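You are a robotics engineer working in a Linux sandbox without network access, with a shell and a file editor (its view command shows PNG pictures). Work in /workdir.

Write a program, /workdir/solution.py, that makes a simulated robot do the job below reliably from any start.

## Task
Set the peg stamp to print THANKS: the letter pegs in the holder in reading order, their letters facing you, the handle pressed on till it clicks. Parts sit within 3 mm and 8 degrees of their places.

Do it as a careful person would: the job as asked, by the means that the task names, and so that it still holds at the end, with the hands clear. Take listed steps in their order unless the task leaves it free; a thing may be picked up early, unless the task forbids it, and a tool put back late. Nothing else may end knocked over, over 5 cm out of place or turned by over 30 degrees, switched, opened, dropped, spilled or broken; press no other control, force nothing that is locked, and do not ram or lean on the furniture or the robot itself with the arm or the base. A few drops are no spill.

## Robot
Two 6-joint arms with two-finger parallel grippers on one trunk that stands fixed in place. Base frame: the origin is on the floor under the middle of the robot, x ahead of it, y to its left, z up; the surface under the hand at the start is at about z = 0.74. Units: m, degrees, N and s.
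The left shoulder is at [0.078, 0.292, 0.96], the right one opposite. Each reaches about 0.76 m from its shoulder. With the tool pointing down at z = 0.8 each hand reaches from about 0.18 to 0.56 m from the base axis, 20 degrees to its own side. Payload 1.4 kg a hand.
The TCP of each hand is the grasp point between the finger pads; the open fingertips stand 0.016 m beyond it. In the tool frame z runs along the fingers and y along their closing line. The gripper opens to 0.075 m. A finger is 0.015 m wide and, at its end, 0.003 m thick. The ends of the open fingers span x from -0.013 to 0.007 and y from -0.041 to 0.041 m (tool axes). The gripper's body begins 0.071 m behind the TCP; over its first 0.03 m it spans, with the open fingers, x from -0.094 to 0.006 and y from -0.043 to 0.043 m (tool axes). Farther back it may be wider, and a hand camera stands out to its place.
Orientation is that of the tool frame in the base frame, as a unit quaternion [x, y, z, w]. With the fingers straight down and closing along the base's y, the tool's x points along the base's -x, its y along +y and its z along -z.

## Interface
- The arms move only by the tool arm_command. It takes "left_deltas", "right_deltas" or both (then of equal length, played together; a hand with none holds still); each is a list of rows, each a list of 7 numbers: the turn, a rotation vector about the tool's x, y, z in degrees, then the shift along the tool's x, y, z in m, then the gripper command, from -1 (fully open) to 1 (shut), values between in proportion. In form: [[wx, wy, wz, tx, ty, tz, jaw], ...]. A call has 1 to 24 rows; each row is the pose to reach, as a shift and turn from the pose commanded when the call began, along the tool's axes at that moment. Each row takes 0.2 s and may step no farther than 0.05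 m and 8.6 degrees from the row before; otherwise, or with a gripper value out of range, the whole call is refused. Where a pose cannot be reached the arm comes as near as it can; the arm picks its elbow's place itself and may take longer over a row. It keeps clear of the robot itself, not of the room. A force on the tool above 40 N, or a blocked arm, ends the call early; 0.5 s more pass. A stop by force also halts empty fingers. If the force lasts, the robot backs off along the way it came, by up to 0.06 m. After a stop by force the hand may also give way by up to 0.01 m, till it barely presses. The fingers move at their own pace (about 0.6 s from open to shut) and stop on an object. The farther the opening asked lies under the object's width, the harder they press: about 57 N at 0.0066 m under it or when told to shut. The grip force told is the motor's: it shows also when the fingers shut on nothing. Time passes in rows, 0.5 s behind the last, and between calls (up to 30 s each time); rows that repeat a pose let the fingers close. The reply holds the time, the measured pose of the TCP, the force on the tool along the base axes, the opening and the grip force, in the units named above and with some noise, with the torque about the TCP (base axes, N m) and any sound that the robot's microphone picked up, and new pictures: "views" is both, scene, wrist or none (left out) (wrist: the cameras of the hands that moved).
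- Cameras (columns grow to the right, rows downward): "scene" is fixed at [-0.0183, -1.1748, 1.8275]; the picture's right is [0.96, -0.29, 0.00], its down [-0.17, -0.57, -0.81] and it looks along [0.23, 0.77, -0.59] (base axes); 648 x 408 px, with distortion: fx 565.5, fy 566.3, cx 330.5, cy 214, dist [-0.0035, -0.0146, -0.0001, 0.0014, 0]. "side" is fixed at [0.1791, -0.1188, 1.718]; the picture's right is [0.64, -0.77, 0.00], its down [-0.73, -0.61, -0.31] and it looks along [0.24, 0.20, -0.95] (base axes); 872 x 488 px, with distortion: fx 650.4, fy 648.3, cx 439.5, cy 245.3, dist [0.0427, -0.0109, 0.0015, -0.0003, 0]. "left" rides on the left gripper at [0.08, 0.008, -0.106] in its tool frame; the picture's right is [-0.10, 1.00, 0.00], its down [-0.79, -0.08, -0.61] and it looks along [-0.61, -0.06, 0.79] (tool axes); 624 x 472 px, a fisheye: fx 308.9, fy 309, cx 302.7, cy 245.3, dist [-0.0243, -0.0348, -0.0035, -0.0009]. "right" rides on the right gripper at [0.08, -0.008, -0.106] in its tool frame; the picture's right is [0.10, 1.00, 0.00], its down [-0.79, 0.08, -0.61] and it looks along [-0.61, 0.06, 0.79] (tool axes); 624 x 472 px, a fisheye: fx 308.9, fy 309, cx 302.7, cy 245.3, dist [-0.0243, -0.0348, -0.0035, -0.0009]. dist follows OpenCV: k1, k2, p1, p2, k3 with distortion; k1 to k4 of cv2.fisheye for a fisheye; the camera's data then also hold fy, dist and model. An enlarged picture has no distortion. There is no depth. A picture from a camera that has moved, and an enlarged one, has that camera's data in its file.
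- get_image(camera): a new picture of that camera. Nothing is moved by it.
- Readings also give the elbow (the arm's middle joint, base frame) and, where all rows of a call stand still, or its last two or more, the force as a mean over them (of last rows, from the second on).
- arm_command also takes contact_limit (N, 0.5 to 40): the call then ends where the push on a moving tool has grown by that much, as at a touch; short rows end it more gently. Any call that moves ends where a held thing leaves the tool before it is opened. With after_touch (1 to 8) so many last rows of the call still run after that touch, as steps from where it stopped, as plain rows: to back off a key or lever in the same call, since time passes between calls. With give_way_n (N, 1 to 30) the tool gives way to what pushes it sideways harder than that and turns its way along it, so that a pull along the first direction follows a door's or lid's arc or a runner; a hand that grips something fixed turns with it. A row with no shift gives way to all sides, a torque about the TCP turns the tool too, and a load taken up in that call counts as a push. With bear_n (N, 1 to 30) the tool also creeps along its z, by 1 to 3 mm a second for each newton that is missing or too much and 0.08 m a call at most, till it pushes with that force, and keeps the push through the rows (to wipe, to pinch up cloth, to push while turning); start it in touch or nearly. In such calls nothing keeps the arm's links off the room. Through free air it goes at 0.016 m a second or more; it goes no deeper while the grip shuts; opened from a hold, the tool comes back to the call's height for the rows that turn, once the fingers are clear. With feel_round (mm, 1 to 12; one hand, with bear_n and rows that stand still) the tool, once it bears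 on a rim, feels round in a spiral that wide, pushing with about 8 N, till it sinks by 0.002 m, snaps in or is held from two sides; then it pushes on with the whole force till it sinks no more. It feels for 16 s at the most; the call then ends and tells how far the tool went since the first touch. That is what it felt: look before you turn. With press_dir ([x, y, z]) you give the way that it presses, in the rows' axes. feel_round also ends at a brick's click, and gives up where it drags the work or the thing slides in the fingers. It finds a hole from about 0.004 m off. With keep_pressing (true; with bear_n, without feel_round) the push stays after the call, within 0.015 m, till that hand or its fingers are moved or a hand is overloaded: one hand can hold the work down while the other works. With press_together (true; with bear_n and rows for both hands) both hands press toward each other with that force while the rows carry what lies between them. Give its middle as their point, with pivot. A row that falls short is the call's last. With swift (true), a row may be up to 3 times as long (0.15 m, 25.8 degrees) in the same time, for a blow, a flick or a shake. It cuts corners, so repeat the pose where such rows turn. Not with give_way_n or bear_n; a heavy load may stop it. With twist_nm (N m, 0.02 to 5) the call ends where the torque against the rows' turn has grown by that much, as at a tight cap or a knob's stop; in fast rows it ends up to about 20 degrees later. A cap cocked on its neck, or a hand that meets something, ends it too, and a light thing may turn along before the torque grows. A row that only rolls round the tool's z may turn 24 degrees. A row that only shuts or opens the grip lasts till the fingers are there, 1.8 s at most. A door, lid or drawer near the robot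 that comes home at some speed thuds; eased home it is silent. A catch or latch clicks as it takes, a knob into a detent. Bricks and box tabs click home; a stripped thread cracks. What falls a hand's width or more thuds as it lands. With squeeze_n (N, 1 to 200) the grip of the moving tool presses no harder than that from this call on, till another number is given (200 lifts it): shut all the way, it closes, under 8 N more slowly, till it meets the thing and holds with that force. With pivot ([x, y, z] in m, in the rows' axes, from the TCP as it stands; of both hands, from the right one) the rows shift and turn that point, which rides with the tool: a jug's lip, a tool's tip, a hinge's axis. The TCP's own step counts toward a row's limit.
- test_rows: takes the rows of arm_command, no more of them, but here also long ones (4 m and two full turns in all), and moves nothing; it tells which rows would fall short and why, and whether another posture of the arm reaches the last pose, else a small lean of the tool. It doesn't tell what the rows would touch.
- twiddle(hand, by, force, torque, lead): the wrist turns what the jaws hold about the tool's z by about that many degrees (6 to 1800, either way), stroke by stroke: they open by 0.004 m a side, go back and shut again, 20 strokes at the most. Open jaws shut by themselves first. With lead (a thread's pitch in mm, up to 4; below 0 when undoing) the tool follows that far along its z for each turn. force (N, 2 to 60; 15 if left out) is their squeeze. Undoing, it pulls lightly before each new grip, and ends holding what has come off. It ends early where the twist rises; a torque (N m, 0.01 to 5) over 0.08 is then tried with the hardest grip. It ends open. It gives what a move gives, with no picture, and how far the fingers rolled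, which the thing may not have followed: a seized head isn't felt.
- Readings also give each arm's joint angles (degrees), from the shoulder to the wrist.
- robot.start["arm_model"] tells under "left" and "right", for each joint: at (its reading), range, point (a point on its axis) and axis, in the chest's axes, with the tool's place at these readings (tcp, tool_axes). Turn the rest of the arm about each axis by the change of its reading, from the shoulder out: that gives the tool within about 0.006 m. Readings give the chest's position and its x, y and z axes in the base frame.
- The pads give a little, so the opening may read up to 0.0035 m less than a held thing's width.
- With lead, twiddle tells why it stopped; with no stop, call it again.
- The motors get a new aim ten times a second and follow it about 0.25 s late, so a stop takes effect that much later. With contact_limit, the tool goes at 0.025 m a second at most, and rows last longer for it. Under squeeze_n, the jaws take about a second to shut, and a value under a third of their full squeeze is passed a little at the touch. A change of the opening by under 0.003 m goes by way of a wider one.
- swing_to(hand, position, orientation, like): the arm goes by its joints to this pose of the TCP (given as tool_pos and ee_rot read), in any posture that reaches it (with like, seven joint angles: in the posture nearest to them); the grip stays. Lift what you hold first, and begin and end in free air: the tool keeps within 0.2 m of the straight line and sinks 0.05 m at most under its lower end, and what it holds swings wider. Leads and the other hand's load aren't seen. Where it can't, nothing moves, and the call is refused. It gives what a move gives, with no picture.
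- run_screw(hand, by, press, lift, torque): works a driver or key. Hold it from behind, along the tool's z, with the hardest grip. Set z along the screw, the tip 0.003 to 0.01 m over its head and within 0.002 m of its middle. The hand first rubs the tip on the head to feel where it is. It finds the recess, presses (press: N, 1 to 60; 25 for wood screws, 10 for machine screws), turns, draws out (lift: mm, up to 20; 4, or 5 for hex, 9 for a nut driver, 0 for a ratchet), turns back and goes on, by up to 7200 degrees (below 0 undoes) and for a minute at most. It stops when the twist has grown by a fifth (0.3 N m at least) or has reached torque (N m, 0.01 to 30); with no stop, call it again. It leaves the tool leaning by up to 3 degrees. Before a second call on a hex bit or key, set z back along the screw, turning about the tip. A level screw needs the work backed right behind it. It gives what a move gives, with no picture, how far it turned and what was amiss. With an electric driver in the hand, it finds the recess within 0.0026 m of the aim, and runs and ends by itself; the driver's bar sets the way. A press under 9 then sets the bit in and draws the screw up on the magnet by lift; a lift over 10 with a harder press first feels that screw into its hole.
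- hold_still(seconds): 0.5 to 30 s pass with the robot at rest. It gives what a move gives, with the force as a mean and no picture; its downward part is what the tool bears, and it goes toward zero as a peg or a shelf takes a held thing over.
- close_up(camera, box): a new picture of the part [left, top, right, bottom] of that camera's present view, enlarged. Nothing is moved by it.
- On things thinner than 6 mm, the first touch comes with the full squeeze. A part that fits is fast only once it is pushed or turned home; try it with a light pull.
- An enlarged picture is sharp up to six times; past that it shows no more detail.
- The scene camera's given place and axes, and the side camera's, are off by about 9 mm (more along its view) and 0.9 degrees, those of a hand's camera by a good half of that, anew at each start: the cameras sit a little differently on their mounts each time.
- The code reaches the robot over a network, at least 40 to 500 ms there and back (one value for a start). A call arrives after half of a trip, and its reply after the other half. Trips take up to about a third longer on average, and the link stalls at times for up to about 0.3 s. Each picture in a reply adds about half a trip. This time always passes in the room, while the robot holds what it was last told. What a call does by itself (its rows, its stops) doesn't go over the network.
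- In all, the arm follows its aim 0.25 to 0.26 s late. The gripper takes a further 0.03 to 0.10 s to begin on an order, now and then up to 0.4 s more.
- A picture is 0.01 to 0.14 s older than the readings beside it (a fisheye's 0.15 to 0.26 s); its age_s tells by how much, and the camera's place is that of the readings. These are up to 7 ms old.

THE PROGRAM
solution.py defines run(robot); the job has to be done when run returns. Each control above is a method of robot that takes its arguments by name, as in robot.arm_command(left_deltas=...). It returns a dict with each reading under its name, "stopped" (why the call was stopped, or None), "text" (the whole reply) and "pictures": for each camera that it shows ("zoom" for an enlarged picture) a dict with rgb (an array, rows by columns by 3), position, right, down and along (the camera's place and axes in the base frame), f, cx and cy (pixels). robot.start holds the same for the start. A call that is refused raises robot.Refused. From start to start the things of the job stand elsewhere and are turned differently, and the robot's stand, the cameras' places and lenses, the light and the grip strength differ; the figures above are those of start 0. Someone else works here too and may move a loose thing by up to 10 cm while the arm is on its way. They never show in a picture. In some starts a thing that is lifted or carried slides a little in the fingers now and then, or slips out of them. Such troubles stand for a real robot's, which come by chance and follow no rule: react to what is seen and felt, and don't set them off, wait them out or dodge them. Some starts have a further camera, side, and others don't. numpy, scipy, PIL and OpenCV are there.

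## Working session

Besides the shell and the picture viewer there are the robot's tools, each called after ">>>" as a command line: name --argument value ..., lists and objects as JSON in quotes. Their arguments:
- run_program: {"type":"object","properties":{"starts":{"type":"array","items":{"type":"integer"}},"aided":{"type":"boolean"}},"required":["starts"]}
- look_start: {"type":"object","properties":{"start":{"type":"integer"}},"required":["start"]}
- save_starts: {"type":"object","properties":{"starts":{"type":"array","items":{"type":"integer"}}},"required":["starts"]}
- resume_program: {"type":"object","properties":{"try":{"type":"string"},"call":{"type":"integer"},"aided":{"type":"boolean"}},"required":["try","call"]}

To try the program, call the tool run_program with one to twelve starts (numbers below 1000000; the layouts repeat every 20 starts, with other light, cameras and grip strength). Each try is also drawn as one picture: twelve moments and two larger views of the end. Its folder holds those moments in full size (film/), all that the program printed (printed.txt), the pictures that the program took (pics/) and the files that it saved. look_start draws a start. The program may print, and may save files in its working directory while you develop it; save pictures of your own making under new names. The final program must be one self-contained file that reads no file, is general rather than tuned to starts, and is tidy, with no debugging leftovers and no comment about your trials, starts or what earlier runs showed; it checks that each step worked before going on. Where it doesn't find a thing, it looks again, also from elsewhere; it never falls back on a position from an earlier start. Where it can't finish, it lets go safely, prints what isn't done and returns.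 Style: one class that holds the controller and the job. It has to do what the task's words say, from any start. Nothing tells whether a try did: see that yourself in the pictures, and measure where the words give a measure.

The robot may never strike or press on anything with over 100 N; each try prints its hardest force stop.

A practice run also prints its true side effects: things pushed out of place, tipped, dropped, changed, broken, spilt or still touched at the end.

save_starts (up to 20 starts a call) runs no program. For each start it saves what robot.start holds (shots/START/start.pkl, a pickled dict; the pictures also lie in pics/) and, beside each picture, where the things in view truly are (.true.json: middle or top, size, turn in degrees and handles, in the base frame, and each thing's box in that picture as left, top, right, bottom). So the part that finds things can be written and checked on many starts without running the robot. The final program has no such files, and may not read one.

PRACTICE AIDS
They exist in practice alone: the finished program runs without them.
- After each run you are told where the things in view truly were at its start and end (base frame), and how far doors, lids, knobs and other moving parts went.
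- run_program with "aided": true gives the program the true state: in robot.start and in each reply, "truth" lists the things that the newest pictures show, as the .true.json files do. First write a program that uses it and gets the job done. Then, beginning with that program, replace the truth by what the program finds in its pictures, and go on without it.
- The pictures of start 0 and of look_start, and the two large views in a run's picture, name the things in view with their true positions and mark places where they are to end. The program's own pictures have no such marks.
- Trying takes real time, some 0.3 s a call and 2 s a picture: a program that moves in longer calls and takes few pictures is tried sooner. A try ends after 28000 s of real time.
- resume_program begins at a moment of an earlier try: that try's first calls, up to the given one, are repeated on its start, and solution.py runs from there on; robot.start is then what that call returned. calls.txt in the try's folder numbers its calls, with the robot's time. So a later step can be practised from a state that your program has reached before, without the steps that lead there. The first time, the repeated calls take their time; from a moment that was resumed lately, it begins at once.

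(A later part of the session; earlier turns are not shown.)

```bash
cd /workdir && cat p/d_robot.py
```

```text
# ---------------------------------------------------------------- the controller and the job

class Trouble(Exception):
    """A step did not work; the job looks again and tries it anew."""


class StampSetter:
    """Drives both arms, keeps track of what lies where, and sets the stamp."""

    def __init__(self, robot):
        self.robot = robot
        self.arms = [self.make_arm(name) for name in SIDES]
        self.random = np.random.default_rng(0)
        self.holder = SimpleNamespace(shape=HOLDER, pose=None)
        self.boards = []
        self.parts = {name: SimpleNamespace(name=name, shape=shape, pose=None) for name, shape in PARTS.items()}
        self.room = [keep_out(shift(0, 0, TABLE), [[0, -1, -0.1], [1.2, 1, 0]]),
                     keep_out(np.eye(4), [[-0.3, -0.42, 0.84], [0.12, 0.42, 0.94]])]
        self.unseen = keep_out(shift(0, 0, TABLE), [[0, -1, 0], [1.2, 1, 0.11]])
        self.poster = keep_out(shift(0.5, 0, TABLE), [[0, -1, 0], [1, 1, 0.3]])
        self.heard = ""

    def make_arm(self, name):
        side, picture = SIDES[name], self.robot.get_image(camera=name)["pictures"][name]
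        tool = self.tool_reading(self.robot.start, name)
        q = solve(side, tool)
        return SimpleNamespace(
            name=name, side=side, q=q, aim=q, play=np.zeros(6), errors=ERROR_MEAN, jaw=WIDEST, held=None,
            opening=self.robot.start[name + "_gripper_width"], mount=inverse(tool) @ self.camera_reading(picture),
            lens=self.lens_of(picture), white=None, sightings=[], finger_sightings=[])

    # ------------------------------------------------------------ readings

    @staticmethod
    def tool_reading(reply, name):
        pose = shift(reply[name + "_tool_pos"])
        pose[:3, :3] = Rotation.from_quat(reply[name + "_ee_rot"]).as_matrix()
        return pose

    @staticmethod
    def camera_reading(picture):
        pose = shift(picture["position"])
        pose[:3, :3] = Rotation.from_matrix(np.c_[picture["right"], picture["down"], picture["along"]]).as_matrix()
        return pose

    @staticmethod
    def lens_of(picture):
        return SimpleNamespace(f=picture["f"], fy=picture.get("fy", picture["f"]), cx=picture["cx"], cy=picture["cy"],
                               dist=picture.get("dist"), size=np.array(picture["rgb"].shape[1::-1]))

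    @staticmethod
    def note(arm, tool):
        """Takes a reading of the tool; each joint's play trails its last move."""
        q = solve(arm.side, tool)
        arm.play, arm.q = np.clip(arm.play + q - arm.q, -JOINT_PLAY, JOINT_PLAY), q

    @staticmethod
    def frames(arm, q, errors=None):
        """The true frames of the links and the tool at these joint readings."""
        return links(arm.side, q + joint_errors(arm.side, q, arm.errors if errors is None else errors))

    def tool(self, arm):
        return self.frames(arm, arm.q - arm.play)[-1]

    def camera(self, arm, q, errors=None):
        errors = arm.errors if errors is None else errors
        return self.frames(arm, q, errors)[-1] @ arm.mount @ screw(errors[12:])

    @staticmethod
    def joints_for(arm, tool):
        """The joint readings at which the tool truly has this pose, and their least margin to a limit."""
        true = solve(arm.side, tool)
        q = true - joint_errors(arm.side, true, arm.errors)
        return q, np.minimum(q - JOINT_LOW, JOINT_HIGH - q).min(-1)

    # ------------------------------------------------------------ room to move

    def things(self, but=None):
        """All that has been found and is not in a hand."""
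        held = [arm.held for arm in self.arms]
        return [thing for thing in [self.holder, *self.boards, *self.parts.values()]
                if thing.pose is not None and not any(thing is other for other in [but, *held])]

    def balls(self, arm, q, opening):
        """Middles and radii of the balls that fill the hand and the forearm at these joint readings."""
        frames, hand = self.frames(arm, q), hand_balls(opening)
        middles = [place(frames[link], np.array([ball[:3]])) for link, *ball in ARM_BALLS]
        return np.concatenate([place(frames[-1], hand[:, :3]), *middles], -2), np.r_[hand[:, 3], [b[4] for b in ARM_BALLS]]

    def obstacles(self, arm, but=None):
        other = self.arms[arm is self.arms[0]]
        middles, radii = self.balls(other, other.q, WIDEST)
        cubes = [[middle - radius, middle + radius] for middle, radius in zip(middles, radii + 0.025) if radius > 0.05]
        hand = keep_out(self.tool(other), [[-0.11, -0.085, -0.11], [0.03, 0.085, 0.03]])
        fixed = [*self.room, self.poster, keep_out(np.eye(4), *cubes), hand]
        return self.things(but) + fixed + ([self.unseen] if self.unseen else [])

    def gap(self, arm, q):
        """The clearance of the arm, and of what it holds, at these joint readings."""
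        obstacles = self.obstacles(arm)
        gap = clearance(*self.balls(arm, q, arm.opening), obstacles)
        if arm.held:
            load = place(self.frames(arm, q)[-1] @ arm.held.in_hand, arm.held.shape.skin)
            gap = np.minimum(gap, clearance(load, 0, obstacles))
        return gap

    # ------------------------------------------------------------ moving

    def send(self, arm, aims, **options):
        """Commands the joint readings row by row."""
        for first in range(0, len(aims), 20):
            batch = aims[first:first + 20]
            steps = unscrew(inverse(links(arm.side, arm.aim)[-1]) @ links(arm.side, batch)[-1])
            rows = np.c_[steps[:, :3] / DEG, steps[:, 3:], np.full(len(steps), 1 - 2 * arm.jaw / WIDEST)]
            reply = self.robot.arm_command(**{arm.name + "_deltas": rows.tolist()}, **options)
            self.note(arm, self.tool_reading(reply, arm.name))
            self.heard += reply["text"]
            arm.opening, arm.force = reply[arm.name + "_gripper_width"], np.array(reply[arm.name + "_contact_force"])
            arm.aim = arm.q if reply["stopped"] else batch[-1]
            if reply["stopped"]:
                return False
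        return True

    def follow(self, arm, path, pace=35 * MM, rest=2, **options):
        """Moves through joint readings, at a pace per row, leading each joint by what its friction holds back."""
        tools = links(arm.side, path)[-1]
        way, angle = apart(tools[:-1], tools[1:])
        effort = np.r_[0, np.cumsum(np.maximum(way / pace, angle / min(7 * DEG, 6 * pace)) + 1e-9)]
        marks = np.linspace(0, effort[-1], int(effort[-1]) + 2)
        path = np.stack([np.interp(marks, effort, column) for column in path.T], 1)
        lead = np.clip(arm.aim - arm.q, -2.5 * JOINT_LAG, 2.5 * JOINT_LAG)
        low, high, aims = np.minimum(lead, -JOINT_LAG), np.maximum(lead, JOINT_LAG), []
        for before, q in zip(path, path[1:]):
            lead = np.clip(lead + 8 * (q - before), low, high)
            aims.append(q + lead)
        return self.send(arm, np.array(aims + aims[-1:] * rest), **options)

    def glide(self, arm, tool, pace=10 * MM, **options):
        """Moves the tool in a straight line; tells whether it went unhindered."""
        path, margin = self.joints_for(arm, between(self.tool(arm), tool))
        if margin[-1] < -4 * DEG:
            raise Trouble("a pose is out of reach")
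        path += np.linspace(1, 0, len(path))[:, None] * (arm.q - path[0])
        return self.follow(arm, path, pace, **options)

    def settle(self, arm, tool, within):
        """Corrects the tool's pose until it is that near the wanted one."""
        for _ in range(5):
            way, angle = apart(self.tool(arm), tool)
            if way < within and angle < 1.2 * DEG:
                break
            self.glide(arm, tool, rest=3)

    def route(self, arm, goal):
        """Joint readings to pass on the way to the goal, clear of everything; None if there is no such way."""
        ends = np.array([arm.q, goal])
        margins = np.minimum(self.gap(arm, ends) - 2 * MM, 15 * MM)
        tools = self.frames(arm, ends)[-1]
        routes = [ends]
        for rise, back in ((0.03, 0), (0.06, 0), (0.1, 0.02), (0.14, 0.06)):
            tops, margin = self.joints_for(arm, shift(-back, 0, rise) @ tools)
            routes += [np.r_[ends[:1], tops[pick], ends[1:]] for pick in ([0], [1], [0, 1]) if margin[pick].min() > 0]
        hubs = shift(grid([0.28, 0.36], arm.side * np.array([0.1, 0.3]), [0.95, 1.02])) @ pointing(0, 15, 0)
        for hub, way in itertools.product(self.joints_for(arm, hubs)[0], routes[:7]):
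            hub[5] = ends[:, 5].mean()
            routes.append(np.insert(way, (len(way) + 1) // 2, hub, 0))
        for way in routes:
            path = np.concatenate([np.linspace(a, b, 3 + int(np.abs(b - a).max() / (2.5 * DEG)))
                                   for a, b in zip(way, way[1:])])
            travelled = np.abs(path[:, None] - ends).max(-1)
            if (self.gap(arm, path) > np.minimum((margins + 0.05 * travelled).min(-1), 15 * MM)).all():
                return way
        return None

    def travel(self, arm, goal, rest=3):
        """Brings the joints to these readings, after the other arm has made room."""
        other = self.arms[arm is self.arms[0]]
        if np.abs(goal - self.parking(arm)).max() > DEG:
            self.park(other)
        way = self.route(arm, goal)
        if way is None:
            raise Trouble("no free way")
        for number, (a, b) in enumerate(zip(way, way[1:]), 2):
            pace = 25 * MM if arm.held else 35 * MM
            arrived = self.follow(arm, np.linspace(a, b, 60), pace, rest * (number == len(way)))
            if not arrived or np.abs(arm.q - b).max() > 6 * DEG:
                arm.aim = arm.q
                raise Trouble("the arm was stopped on its way")

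    @staticmethod
    def parking(arm):
        return solve(arm.side, shift(0.25, 0.44 * arm.side, 0.99) @ pointing(25 * arm.side, 0, 0))

    def park(self, arm):
        if np.abs(arm.q - self.parking(arm)).max() > 3 * DEG:
            self.travel(arm, self.parking(arm), rest=0)

    def set_jaw(self, arm, opening):
        if abs(opening - arm.jaw) > MM:
            arm.jaw = opening
            self.send(arm, np.array([arm.aim] * 2))

    # ------------------------------------------------------------ looking

    def look(self, arm, points=None):
        """A view from the hand's camera, enlarged on these points if there are any."""
        if points is None:
            picture = self.robot.get_image(camera=arm.name)["pictures"][arm.name]
        else:
            uv = project(arm.lens, place(inverse(self.camera(arm, arm.q)), points))
            half = np.clip(np.ptp(uv, axis=0) / 2, 40, arm.lens.size / 2)
            middle = np.clip((uv.min(0) + uv.max(0)) / 2, half, arm.lens.size - half)
            box = np.r_[middle - half, middle + half].round().astype(int).tolist()
            picture = self.robot.close_up(camera=arm.name, box=box)["pictures"]["zoom"]
        self.note(arm, self.camera_reading(picture) @ inverse(arm.mount))
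        view = self.lens_of(picture)
        view.arm, view.q = arm, arm.q - arm.play
        view.image = cv2.GaussianBlur(picture["rgb"].astype(np.float32), (0, 0), 0.65) + 6
        view.screens = [SimpleNamespace(shape=gripper_shape(arm.opening), pose=None)]
        self.locate(view)
        if points is None:
            view.clear = clear_mask(view)
        if arm.white is None:
            rgb, shown = colours_at(view, grid(np.arange(0.3, 0.55, 0.01), np.arange(-0.15, 0.25, 0.01), [TABLE]))
            arm.white = table_white(rgb[shown > 0.9])
        view.image /= arm.white
        return view

    def locate(self, view):
        """Gives a view the camera's true pose by the newest calibration."""
        view.pose = self.camera(view.arm, view.q)
        view.screens[0].pose = self.frames(view.arm, view.q)[-1]

    @staticmethod
    def around(thing, margin, pose=None):
        """Corners of a box around a thing."""
        corners = thing.shape.corners
        box = grid(*np.c_[corners.min(0) - margin, corners.max(0) + margin])
        return place(thing.pose if pose is None else pose, box)

    def viewpoints(self, arm, points, distances, asides=(0,)):
        """Joint readings, with room around, at which the camera sees these points from above, clear of the fingers."""
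        target = points.mean(0)
        heading = np.arctan2(target[1] - 0.3 * arm.side, target[0] - 0.06) / DEG
        yaw, pitch, roll, distance, aside = grid(heading + np.arange(-60, 61, 30), [0, 15, 30, 45],
                                                 np.arange(-150, 181, 30), distances, asides).T
        sight = unit(np.c_[np.full(len(aside), -0.3), aside, np.ones(len(aside))])
        mount = arm.mount @ screw(arm.errors[12:])
        tools = shift(target) @ pointing(yaw, pitch, roll) @ shift(-mount[:3, 3] - distance[:, None] * sight)
        q, margin = self.joints_for(arm, tools)
        keep = (margin > 4 * DEG) & ((tools[:, 2, :3] * sight).sum(1) < -0.55)
        q, local = q[keep], place(inverse(tools[keep]), points)
        ahead = place(inverse(mount), local)
        covered = blocked(gripper_shape(WIDEST).planes, mount[:3, 3], local.reshape(-1, 3)).reshape(local.shape[:2])
        q = q[(framed(arm.lens, ahead, project(arm.lens, ahead)) & ~covered).all(1)]
        return q[self.gap(arm, q) > 22 * MM]

    def pin_down(self, shape, pose, views, things, doubt, **options):
        """The best fit from the expected pose and, unless that is plainly right, from searches around it."""
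        best = fit(shape, pose, views, things, doubt, **options)
        for _ in range(3):
            if best.score < 0.87:
                start = hunt(shape, pose, views, things, doubt, self.random)
                best = max(best, fit(shape, start, views, things, doubt, pose, **options), key=lambda found: found.score)
        return best

    # ------------------------------------------------------------ calibrating

    def calibrate(self):
        """Fits the arms' errors and the holder's pose to all that the cameras have seen of it and the fingers."""
        def holder_at(x):
            return shift(x[0], x[1], TABLE) @ turn(2, x[2])

        def misses(x):
            rows = [[x[2] / (8 * DEG)]]
            for arm, errors in zip(self.arms, x[3:].reshape(2, -1)):
                rows.append((errors - ERROR_MEAN) / ERROR_SPREAD)
                if arm.sightings:
                    q, seen, weight = map(np.array, zip(*arm.sightings))
                    miss = unscrew(inverse(self.camera(arm, q, errors) @ seen) @ holder_at(x))
                    rows.append((weight @ miss[..., None]).ravel())
                if arm.finger_sightings:
                    seen, weight = map(np.array, zip(*arm.finger_sightings))
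                    rows.append((weight @ unscrew(inverse(arm.mount @ screw(errors[12:]) @ seen))[..., None]).ravel())
            return np.concatenate(rows)

        start = np.r_[unscrew(self.holder.pose)[[3, 4, 2]], self.arms[0].errors, self.arms[1].errors]
        scale = np.r_[0.01, 0.01, DEG, ERROR_SPREAD, ERROR_SPREAD]
        x = least_squares(misses, start, loss="soft_l1", x_scale=scale, ftol=1e-4, max_nfev=25).x
        self.holder.pose = holder_at(x)
        self.arms[0].errors, self.arms[1].errors = x[3:].reshape(2, -1)

    @staticmethod
    def weight_of(covariance):
        return np.linalg.inv(np.linalg.cholesky(covariance))

    def sight_fingers(self, view):
        """Notes where the fingers stand in a fisheye picture."""
        arm = view.arm
        alone = SimpleNamespace(**{**vars(view), "screens": []})
        gripper = view.screens[0]
        found = fit(gripper.shape, gripper.pose, [alone], [], spread(0.7, 10), slack=spread(0.01, 0.01),
                    reaches=(10, 7, 4, 2.5, 2, 2))
        if found.score > 0.5:
            arm.finger_sightings.append((inverse(view.pose) @ found.pose, self.weight_of(found.doubt + spread(1.5, 0.3))))

    def sight_holder(self, view, pose, doubt):
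        """Fits the holder in a close view and notes the result for the calibration; None if it does not fit."""
        things = self.things(but=self.holder) + [part for part in [view.arm.held] if part]
        found = self.pin_down(HOLDER, pose, [view], things, doubt, slack=spread(0.01, 0.01))
        if found.score < 0.76:
            return None
        view.arm.sightings.append((view.q, inverse(view.pose) @ found.pose, self.weight_of(found.doubt + spread(0.25, 0.6))))
        return found.pose

    def survey_step(self, arm, q):
        """Looks from there at the table, the fingers and the holder, and calibrates."""
        self.travel(arm, q)
        view = self.look(arm)
        self.sight_fingers(view)
        guesses = [] if self.holder.pose is None else [self.holder.pose]
        if len(arm.sightings) < 4:
            guesses += [shift(0, 0, -18 * MM) @ pose for pose in
                        patches([view], "holder", 18 * MM, 36 * MM, 168 * MM, np.arange(-28, 29, 4) * DEG, 2)]
        for guess in guesses:
            found = self.pin_down(HOLDER, guess, [view], [], spread(3, 10))
            if found.score > 0.7:
                pose = self.sight_holder(self.look(arm, self.around(self.holder, 6 * MM, found.pose)), found.pose, spread(2, 5))
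                if self.holder.pose is None:
                    self.holder.pose = pose
                break
        if self.holder.pose is not None:
            self.calibrate()
        return view

    def survey(self):
        """Finds the holder and calibrates each arm on it; gives the fisheye views taken on the way."""
        views = []
        for arm in self.arms:
            self.set_jaw(arm, WIDEST)
            for x, y, pitch in ((0.33, 0.08, 10), (0.38, 0, 20), (0.3, 0.18, 10), (0.26, 0.03, 0), (0.35, 0.12, 30)):
                if not arm.sightings:
                    overview = shift(x, y * arm.side, 0.93) @ pointing(0, pitch, 0)
                    views.append(self.survey_step(arm, self.joints_for(arm, overview)[0]))
            if not arm.sightings:
                raise Trouble("the holder is not to be seen")
            self.poster = self.poster_at(self.holder.pose @ shift(0.14, 0, 0), 20 * DEG)
            visited = [arm.q]
            while len(arm.sightings) < 8 and len(visited) < 13:
                choices = self.viewpoints(arm, self.around(self.holder, 0), [0.25, 0.32], [-0.4, 0, 0.4])
                novelty = norm((choices[:, None] - visited) * [3, 1, 1, 1.5, 2, 0.7]).min(1)
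                visited.append(choices[np.argmax(novelty)])
                views.append(self.survey_step(arm, visited[-1]))
        for view in views:
            self.locate(view)
        return views

    @staticmethod
    def poster_at(foot, lean):
        """The leaflet that stands behind the work, from the middle of its lower edge and its lean backwards."""
        return keep_out(foot @ turn(1, lean), [[0, -0.7, -0.05], [0.2, 0.7, 0.32]])
```

```bash
cd /workdir && cat p/e_find.py dev.py e4.py rp.py t11.py cache.py
```

```text
    # ------------------------------------------------------------ finding things

    def find_poster(self, views):
        """Finds the leaflet as the plane on which its print looks alike from everywhere."""
        sheet = grid([0], np.arange(-0.19, 0.19, 0.012), np.arange(0.015, 0.15, 0.012))
        views = best_views(views, place(self.poster.pose, sheet), 8)
        best = np.array([0.19, 0, 27 * DEG])
        for span, counts in (([0.08, 9 * DEG, 7 * DEG], (21, 9, 4)), ([0.008, 2 * DEG, 4 * DEG], (7, 5, 7))):
            tried = best + grid(*[np.linspace(-s, s, count) for s, count in zip(span, counts)])
            feet = self.holder.pose @ shift(tried[:, 0], 0, 0) @ turn(2, tried[:, 1])
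            alike = agreement(views, place(feet @ turn(1, tried[:, 2]), sheet))
            best, foot = tried[alike.argmax()], feet[alike.argmax()]
        if alike.max() > 0.3:
            self.poster = self.poster_at(foot @ shift(-3 * MM, 0, 0), best[2])

    def find_boards(self, views):
        """Finds the racks and the handle's rest; those that the views do not show stay where they were."""
        self.boards = [board for board in self.boards if presence(views, board.shape, board.pose, 1) > 0.4]
        for pose in patches(views, "brown", 19 * MM, 50 * MM, 168 * MM, np.arange(0, 180, 6) * DEG, 4):
            if all(norm(board.pose[:2, 3] - pose[:2, 3]) > 35 * MM for board in self.boards):
                pose = shift(0, 0, -19 * MM) @ pose
                near = best_views(views, place(pose, BOARDS[0].corners), 5)
                fits = [fit(shape, pose, near, self.things(), spread([0.5, 0.5, 5], [6, 10, 1.5]), reaches=(10, 6, 3, 2, 2))
                        for shape in BOARDS]
                k = int(fits[1].score > fits[0].score)
                if fits[k].score > 0.4 and self.before_poster(pose):
                    self.boards.append(SimpleNamespace(shape=BOARDS[k], pose=fits[k].pose))

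    def before_poster(self, pose):
        return (inverse(self.poster.pose) @ pose)[..., 0, 3] < 10 * MM

    def gather(self, shape, poses, views):
        """From many guesses, the pose that puts the shape's spots most fully on their colours."""
        for scale in (1, 0.7, 0.45, 0.3, 0):
            sunk = np.maximum(TABLE - 3 * MM - place(poses, shape.skin)[..., 2].min(-1), 0)
            merit = presence(views, shape, poses) - sunk / 0.04
            best = poses[np.argsort(-merit)[:20]]
            steps = self.random.multivariate_normal(np.zeros(6), spread(9, 4), (15, 20))
            poses = (best @ shift(shape.sign.at) @ screw(scale * steps) @ shift(-shape.sign.at)).reshape(-1, 4, 4)
            poses[:20] = best
        return merit.max(), best[0]

    def find_part(self, part, views):
        """The pose of a peg or the handle by these fisheye views, or None."""
        shape, sign, things = part.shape, part.shape.sign, self.things(but=part)
        turns = screw(np.c_[Rotation.random(1200, self.random).as_rotvec(), np.zeros((1200, 3))])
        guesses = []
        for height in sign.heights:
            for spot in patches(views, sign.colour, height, sign.size, sign.size, [0], 3):
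                near = best_views(views, spot[None, :3, 3], 6)
                if self.before_poster(spot) and presence(near, SimpleNamespace(spots=[(sign.colour, np.zeros((1, 3)))]), spot) > 0.3:
                    guesses.append((*self.gather(shape, spot @ turns @ shift(-sign.at), near), near))
        fits = []
        for merit, pose, near in sorted(guesses, key=lambda guess: -guess[0])[:4]:
            if merit > 0.35 and not any(found.score > 0.8 for found in fits):
                spins = [0] if part.name == "handle" else [0, 30, 60]
                fits += [fit(shape, pose @ turn(2, spin * DEG), near[:5], things, spread(12, 5), reaches=(5, 3, 2, 2, 1.5))
                         for spin in spins]
        best = max(fits, key=lambda found: found.score + 0.5 * found.coloured, default=None)
        if best is None or best.score < 0.5 or best.coloured < 0.25:
            return None
        flat = resting(shape, best.pose)
        return best.pose if flat is None else flat

    def take_stock(self, views):
        """Finds anew whatever these fisheye views do not show where it was."""
        for part in reversed(self.parts.values()):
            if part.pose is None or presence(views, part.shape, part.pose, 1) < 0.3:
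                pose = self.find_part(part, views)
                if pose is not None:
                    part.pose, part.seated = pose, False
        self.find_boards(views)


# ---------------- dev harness
import pickle, time, sys, traceback
np.set_printoptions(precision=2,suppress=True,linewidth=200)
class Recorder:
    def __init__(s,robot):
        s.robot=robot;s.start=robot.start;s.Refused=robot.Refused;s.log=[('start',{},s.strip(robot.start))];s.truth={};s.take(robot.start)
    def take(s,r):
        s.newest=r.get('truth') or getattr(s,'newest',[])
        s.clock=r.get('clock',getattr(s,'clock',0))
    def strip(s,r): return {**r,'pictures':{k:{a:b for a,b in v.items() if a!='rgb'} for k,v in r.get('pictures',{}).items()}}
    def __getattr__(s,n):
        def f(**k):
            r=getattr(s.robot,n)(**k);s.log.append((n,k,s.strip(r)));s.take(r)
            if r.get('stopped'): print('STOP',len(s.log)-1,r['stopped'])
            return r
        return f
    def save(s): pickle.dump(s.log,open('log.pkl','wb'))
def run(robot):
    r=Recorder(robot);j=StampSetter(r);t=time.process_time()
    try:
        views=j.survey()
        print(j.holder.pose[:3,3],[len(a.sightings) for a in j.arms],len(views),time.process_time()-t)
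        truth={}
        for n,k,rep in r.log:
            for th in rep.get('truth') or []:
                if th['name'] in('letter peg','stamp handle'): truth[tuple(np.round(th['centre'],2))]=th
        extra=[]
        for c,th in sorted(truth.items(),key=lambda a:a[0][1]):
            c=np.array(th['centre']);arm=j.arms[int(c[1]<j.holder.pose[1,3])];first=None
            for k in range(2):
                Q=j.viewpoints(arm,c+grid(*[[-.02,.02]]*3),[.2,.25,.3]);C=j.camera(arm,Q);d=unit(C[:,:3,3]-c)
                cost=norm(Q-arm.q)*.3+np.abs(d[:,2]-.8)*3+norm(C[:,:3,3]-c)*5+(0 if first is None else 5*np.maximum(0,.6-norm(d-first)))
                i=cost.argmin();first=d[i];j.travel(arm,Q[i]);h=.03 if 'peg' in th['name'] else .08
                v=j.look(arm,c+grid(*[[-h,h]]*3));extra.append((len(r.log)-1,th,arm.name,v.q,v.pose,v.screens[0].pose))
        pickle.dump(extra,open('extra.pkl','wb'))
    finally: r.save()
import glob,os,pickle,json,time,sys
SRC=''.join(open(f).read() for f in sorted(glob.glob('/workdir/p/[a-z]_*.py')))
open('/workdir/v/_src.py','w').write(SRC)
exec(compile(SRC,'/workdir/v/_src.py','exec'))
from mont import mont
np.set_printoptions(precision=2,suppress=True,linewidth=200)
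class Done(BaseException): pass
class Replay:
    class Refused(Exception): pass
    def __init__(s,d,check=True):
        s.d=d;s.log=pickle.load(open(d+'/log.pkl','rb'));s.i=0;s.check=check
        s.files={};fs=sorted(glob.glob(d+'/pics/*.png'),key=lambda f:int(os.path.basename(f).split('_')[0]));fs=[f for f in fs if not os.path.basename(f).startswith('000')]
        for i,(n,k,r) in enumerate(s.log[1:],1):
            for cam in r.get('pictures',{}): s.files[i]=fs.pop(0) if fs else None
        s.start=s.log[0][2]
    def reply(s,i):
        r=dict(s.log[i][2]);r['pictures']={c:{**p,'rgb':cv2.imread(s.files[i])[...,::-1].copy()} for c,p in r['pictures'].items()};return r
    def __getattr__(s,n):
        def f(**k):
            s.i+=1
            if s.i>=len(s.log): raise Done('end of log')
            if s.log[s.i][0]!=n: raise Done(f'diverged at {s.i}: {n} vs {s.log[s.i][0]}')
            return s.reply(s.i)
        return f
def view_of(j,R,i,arm,q,opening=WIDEST):
    """Rebuild the view of call i."""
    class One:
        def get_image(s,**k): return R.reply(i)
        close_up=get_image
    keep=j.robot;j.robot=One();arm.opening=opening;zoom=R.log[i][0]=='close_up'
    v=j.look(arm,np.array([[.4,0,.75]]) if zoom else None);j.robot=keep
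    if q is not None: v.q=q;j.locate(v)
    v.call=i
    return v
def show(v,things=(),k=1,cols=((255,0,255),(0,255,0),(0,255,255)),occ=()):
    im=np.clip(v.image[...,::-1]*215,0,255).astype(np.uint8).copy()
    if k!=1: im=cv2.resize(im,None,fx=k,fy=k,interpolation=cv2.INTER_CUBIC)
    for n,(shape,pose) in enumerate(things):
        P=outline(shape,pose,v,list(occ))[0]
        for u in project(v,place(inverse(v.pose)@pose,P)):
            cv2.circle(im,tuple((((u+.5)*k-.5)*16).astype(int)),10,cols[n%len(cols)],-1,cv2.LINE_AA,4)
    return im
def truths(R,upto=None):
    out={}
    for n,k,r in R.log[:upto]:
        for t in r.get('truth') or []:
            if 'size' in t: out[t['name'],tuple(np.round(t['centre'],2))]=t
    return list(out.values())
def restore(d):
    R=Replay(d);j=StampSetter(R);c=pickle.load(open(d+'/cal.pkl','rb'));j.holder.pose=c['holder'];arms={a.name:a for a in j.arms}
    for a,(e,w,s,f) in zip(j.arms,c['arms']): a.errors,a.white,a.sightings,a.finger_sightings=e,w,s,f
    views=[view_of(j,R,i,arms[n],q) for i,n,q,z in c['V'] if not z]
    j.poster=j.poster_at(j.holder.pose@shift(.14,0,0),20*DEG)
    return R,j,views,c
exec(open('rp.py').read())
for s in sys.argv[1:]:
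    d=f'runs/010_start{s}';R,j,views,c=restore(d);T=truths(R)
    ht=[t for t in T if t['name']=='peg holder'][0]['centre'];W=shift(ht[0],ht[1],TABLE)@inverse(j.holder.pose)
    _ag=agreement;A=[]
    def ag(*a):
        r=_ag(*a);A.append(r.max());return r
    agreement=ag;t=time.time();j.find_poster(views);agreement=_ag;P=inverse(j.holder.pose)@j.poster.pose
    print('start',s,'poster',np.array(A),P[0,3].round(3),unscrew(P)[:3]/DEG,[(round(t['centre'][0]-ht[0]-.0965,3),t['yaw']+90) for t in T if t['name']=='leaflet'],'%.1fs'%(time.time()-t))
    _fit=fit;F=[]
    def ft(shape,*a,**k):
        r=_fit(shape,*a,**k);F.append((shape.colour,r.score,r.coloured));return r
    fit=ft;t=time.time();j.take_stock(views);fit=_fit;print('   %.1fs'%(time.time()-t),end='')
    for n,p in j.parts.items():
        if p.pose is None: print(' |',n,'NONE',[f[1:] for f in F if f[0]==p.shape.colour],end='');continue
        Pw=W@p.pose;c=place(Pw,np.array([[0,0,.0325 if n=='handle' else -.0026]]))[0];th=min([t for t in T if t['name'] in('letter peg','stamp handle')],key=lambda t:norm(np.array(t['centre'])-c))
        b=max([f for f in F if f[0]==p.shape.colour],key=lambda f:f[1]+.5*f[2]);tilt=np.arccos(Pw[2,2])/DEG;yaw=np.arctan2(Pw[1,1],Pw[0,1])/DEG
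        print(' |',n,'%.0fmm'%(norm(c-th['centre'])*1e3),'t%.0f/%d'%(tilt,th['tilt']),'y%.0f'%((yaw-th['yaw']+45)%90-45),'%.2f %.2f'%b[1:],end='')
    print()
    for b in j.boards:
        c=(W@b.pose)[:3,3];th=min([t for t in T if t['name'] in('letter rack','handle rest','rod rest')],key=lambda t:norm(np.array(t['centre'])-c));print('    ',th['name'],int(b.shape is BOARDS[1]),(c-th['centre'])[:2]*1e3,end='')
    print('  ',np.array([f[1] for f in F if f[0]=='brown']))
exec(open('rp.py').read())
for d in sys.argv[1:]:
    R=Replay(d);j=StampSetter(R);V=[];_look=j.look
    def look(arm,points=None):
        v=_look(arm,points);V.append((R.i,arm.name,v.q,points is not None));return v
    j.look=look
    try: j.survey()
    except (Done,Trouble) as e: print(d,e);continue
    ht=[t for t in truths(R) if t['name']=='peg holder'][0]['centre']
    print(d,(j.holder.pose[:3,3]-ht)[:2]*1e3,'%.2f'%(unscrew(j.holder.pose)[2]/DEG))
    for a in j.arms:
        q,seen,w=map(np.array,zip(*a.sightings));m=unscrew(inverse(j.camera(a,q)@seen)@j.holder.pose);print('   ',np.abs(m).max(0)/([DEG]*3+[MM]*3),a.errors[:6]/DEG,a.errors[15:]/MM,a.white.round(),len(a.finger_sightings))
    pickle.dump(dict(V=V,holder=j.holder.pose,arms=[(a.errors,a.white,a.sightings,a.finger_sightings) for a in j.arms],end=R.i),open(d+'/cal.pkl','wb'))
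```

View /workdir/start0/pics/000_side.png

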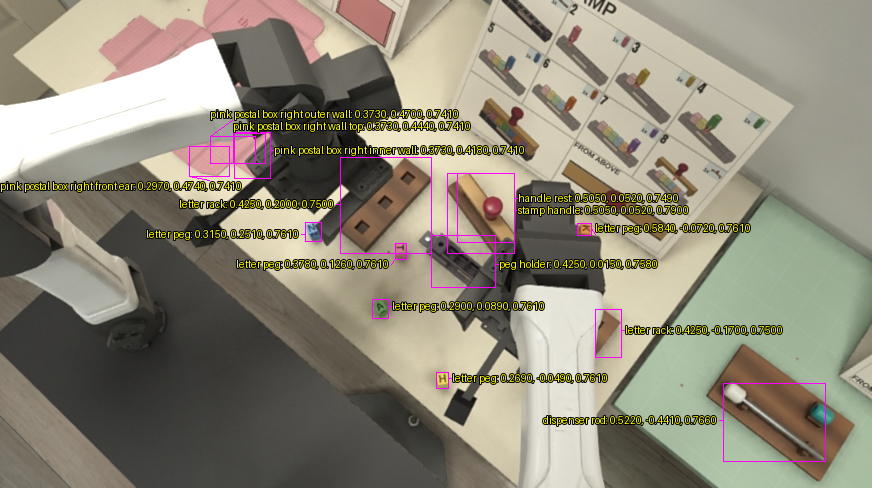

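```bash
cd /workdir && ls && ls runs && ls runs/010_start0 && ls runs/010_start0/pics | head -50 && cat mont.py cam.py && cat shots/0/pics/*side.true.json | head -c 3500
```

```text
bundle.py
cache.py
cam.py
col.py
dev.py
e1.py
e2.py
e3.py
e4.py
kin.py
lay.py
models.py
mont.py
p
pics
pnp0.py
rp.py
runs
shots
solution.py
src
start0
t1.py
t10.py
t11.py
t2.py
t3.py
t4.py
t5.py
t6.py
t7.py
t8.py
t9.py
v
002_start5
003_start5
004_start5
005_start5
006_start17
006_start5
006_start9
007_start9
008_start5
009_start6
010_start0
010_start10
010_start13
010_start14
010_start18
010_start19
010_start2
010_start3
010_start4
010_start7
cal.pkl
calls.txt
extra.pkl
film
film.png
log.pkl
pics
printed.txt
solution.py
000_left.json
000_left.png
000_right.json
000_right.png
000_scene.json
000_scene.png
000_side.json
000_side.png
001_left.json
001_left.png
002_right.json
002_right.png
006_left.json
006_left.png
007_zoom.json
007_zoom.png
011_left.json
011_left.png
012_zoom.json
012_zoom.png
019_left.json
019_left.png
020_zoom.json
020_zoom.png
025_left.json
025_left.png
026_zoom.json
026_zoom.png
030_left.json
030_left.png
031_zoom.json
031_zoom.png
035_left.json
035_left.png
036_zoom.json
036_zoom.png
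039_left.json
039_left.png
040_zoom.json
040_zoom.png
044_left.json
044_left.png
045_zoom.json
045_zoom.png
049_right.json
049_right.png
050_zoom.json
050_zoom.png
054_right.json
054_right.png
import sys,cv2,numpy as np
def mont(ims,cols,out,scale=1.0):
    ims=[cv2.imread(i) if isinstance(i,str) else i for i in ims]
    ims=[cv2.resize(i,None,fx=scale,fy=scale,interpolation=cv2.INTER_AREA if scale<1 else cv2.INTER_CUBIC) for i in ims]
    h=max(i.shape[0] for i in ims);w=max(i.shape[1] for i in ims)
    rows=(len(ims)+cols-1)//cols
    o=np.zeros((rows*h,cols*w,3),np.uint8)
    for k,i in enumerate(ims):
        o[k//cols*h:k//cols*h+i.shape[0],k%cols*w:k%cols*w+i.shape[1]]=i
    cv2.imwrite(out,o)
if __name__=='__main__':
    mont(sys.argv[4:],int(sys.argv[2]),sys.argv[1],float(sys.argv[3]))
import numpy as np,cv2,json,pickle
def project(c,P):
    P=np.atleast_2d(np.asarray(P,float))-np.asarray(c['position'])
    x=P@np.asarray(c['right']);y=P@np.asarray(c['down']);z=P@np.asarray(c['along'])
    fy=c.get('fy',c['f']);d=c.get('dist')
    if c.get('model')=='fisheye':
        r=np.hypot(x,y)+1e-12;th=np.arctan2(r,z)
        td=th*(1+d[0]*th**2+d[1]*th**4+d[2]*th**6+d[3]*th**8)
        a=x/r*td;b=y/r*td
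    else:
        a=x/z;b=y/z
        if d is not None:
            r2=a*a+b*b;k=1+d[0]*r2+d[1]*r2**2+d[4]*r2**3
            a,b=a*k+2*d[2]*a*b+d[3]*(r2+2*a*a),b*k+d[2]*(r2+2*b*b)+2*d[3]*a*b
    return np.stack([c['cx']+c['f']*a,c['cy']+fy*b],-1)
def ortho(c,x0,x1,y0,y1,z,res):
    xs=np.arange(x1,x0,-res);ys=np.arange(y1,y0,-res)
    X,Y=np.meshgrid(xs,ys,indexing='ij')
    uv=project(c,np.stack([X.ravel(),Y.ravel(),np.full(X.size,z)],-1)).reshape(*X.shape,2).astype(np.float32)
    return cv2.remap(c['rgb'],uv[...,0],uv[...,1],cv2.INTER_CUBIC)
def start(s): return pickle.load(open(f'/workdir/shots/{s}/start.pkl','rb'))
def truth(s):
    import glob
    th={}
    for f in sorted(glob.glob(f'/workdir/shots/{s}/pics/*.true.json')):
        for t in json.load(open(f))['things']:
            if 'size' in t: th[(t['name'],tuple(t['centre']))]=t
    return list(th.values())
{"time_s": 0.0, "things": [{"name": "letter peg", "centre": [0.378, 0.126, 0.761], "size": [0.016, 0.016, 0.042], "yaw": -140.0, "tilt": 0, "foot_top_z": [0.74, 0.782], "box": [395, 243, 406, 259]}, {"name": "letter peg", "centre": [0.269, -0.049, 0.761], "size": [0.016, 0.016, 0.042], "yaw": 138.0, "tilt": 0, "foot_top_z": [0.74, 0.782], "box": [436, 372, 448, 388]}, {"name": "letter peg", "centre": [0.29, 0.089, 0.761], "size": [0.016, 0.016, 0.042], "yaw": -15.0, "tilt": 0, "foot_top_z": [0.74, 0.782], "box": [372, 299, 388, 318]}, {"name": "letter peg", "centre": [0.315, 0.251, 0.761], "size": [0.016, 0.016, 0.042], "yaw": -28.0, "tilt": 0, "foot_top_z": [0.74, 0.782], "box": [305, 222, 321, 241]}, {"name": "letter peg", "centre": [0.584, -0.072, 0.761], "size": [0.016, 0.016, 0.042], "yaw": -146.0, "tilt": 0, "foot_top_z": [0.74, 0.782], "box": [577, 223, 591, 235]}, {"name": "letter peg", "centre": [0.479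, -0.073, 0.761], "size": [0.016, 0.016, 0.042], "yaw": 48.0, "tilt": 0, "foot_top_z": [0.74, 0.782]}, {"name": "stamp handle", "centre": [0.505, 0.052, 0.79], "size": [0.158, 0.03, 0.087], "yaw": -107.0, "tilt": 0, "foot_top_z": [0.747, 0.834], "box": [457, 173, 514, 242]}, {"name": "peg holder", "centre": [0.425, 0.015, 0.758], "size": [0.158, 0.027, 0.02], "yaw": -90.0, "tilt": 0, "foot_top_z": [0.748, 0.768], "box": [431, 235, 495, 287]}, {"name": "letter rack", "centre": [0.425, -0.17, 0.75], "size": [0.056, 0.16, 0.02], "yaw": -90.0, "tilt": 0, "foot_top_z": [0.74, 0.76], "box": [595, 309, 621, 357]}, {"name": "letter rack", "centre": [0.425, 0.2, 0.75], "size": [0.056, 0.16, 0.02], "yaw": -90.0, "tilt": 0, "foot_top_z": [0.74, 0.76], "box": [340, 157, 431, 253]}, {"name": "handle rest", "centre": [0.505, 0.052, 0.749], "size": [0.176, 0.044, 0.018], "yaw": -107.0, "tilt": 0, "foot_top_z": [0.74, 0.758], "box": [447, 173, 514, 253]}, {"name": "pink postal box right inner wall", "centre": [0.373, 0.418, 0.741], "handles": [[0.373, 0.402, 0.741]], "moves": "turns", "axis": [-1.0, 0.0, 0.0], "pivot": [0.373, 0.442, 0.741], "now": 0.0, "shut_open": [90.0, 0.0], "box": [234, 132, 270, 178]}, {"name": "pink postal box right wall top", "centre": [0.373, 0.444, 0.741], "moves": "turns", "axis": [-1.0, 0.0, 0.0], "pivot": [0.373, 0.446, 0.741], "now": 0.0, "shut_open": [90.0, 0.0], "box": [233, 133, 265, 163]}, {"name": "pink postal box right front ear", "centre": [0.297, 0.474, 0.741], "handles": [[0.301, 0.455, 0.741]], "moves": "turns", "axis": [-1.0, 0.0, 0.0], "pivot": [0.295, 0.497, 0.741], "now": -0.0, "shut_open": [90.0, 0.0], "box": [189, 146, 229, 176]}, {"name": "pink postal box right outer wall", "centre": [0.373, 0.47, 0.741], "moves": "turns", "axis": [-1.0, 0.0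, 0.0], "pivot": [0.373, 0.494, 0.741], "now": 0.0, "shut_open": [90.0, 0.0], "box": [210, 136, 255, 163]}, {"name": "dispenser rod", "centre": [0.522, -0.441, 0.766], "size": [0.022, 0.022, 0.15], "yaw": -57.0, "tilt": 90, "foot_top_z": [0.755, 0.777], "box": [723, 383, 825, 461]}]}
```

```bash
cd /workdir; cat lay.py; ls v | head -80; python mont.py v/m.png 3 0.75 runs/010_start0/pics/006_left.png runs/010_start0/pics/007_zoom.png runs/010_start0/pics/012_zoom.png runs/010_start0/pics/020_zoom.png runs/010_start0/pics/026_zoom.png runs/010_start0/pics/031_zoom.png
```

```text
from cam import *
ims=[]
for s in range(20):
    im=np.full((300,400,3),255,np.uint8);k=330
    def px(x,y): return np.stack([200-np.asarray(y)*k,300-(np.asarray(x)-.1)*k],-1)
    for t in truth(s):
        a=np.radians(t['yaw']);w,d,h=t['size'];c=np.array(t['centre']);n=t['name']
        if c[2]<.7 or abs(c[1])>.7: continue
        R=np.array([[np.cos(a),-np.sin(a)],[np.sin(a),np.cos(a)]])
        P=c[:2]+np.array([[1,1],[1,-1],[-1,-1],[-1,1]])*[w/2,d/2]@R.T
        col={'letter peg':(0,0,255),'stamp handle':(0,160,0),'peg holder':(0,0,0),'letter rack':(0,100,160),'handle rest':(200,100,0)}.get(n,(170,170,170))
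        cv2.polylines(im,[px(P[:,0],P[:,1]).astype(np.int32)],True,col,1)
        if col==(170,170,170): cv2.putText(im,'%d'%((t['foot_top_z'][1]-.74)*1e3),tuple(px(c[0],c[1]).astype(int)),0,.3,(120,120,120))
    for y in(.3,-.3): cv2.circle(im,tuple(px(.06,y).astype(int)),int(.48*k),(230,200,230),1)
    cv2.putText(im,str(s),(5,20),0,.7,(0,0,0));cv2.rectangle(im,(0,0),(399,299),(0,0,0));ims.append(im)
cv2.imwrite('v/a.png',np.vstack([np.hstack(ims[i:i+4]) for i in range(0,20,4)]))
C.pkl
_src.py
a.png
b.png
c1.txt
c2.txt
faces.pkl
fits.pkl
```

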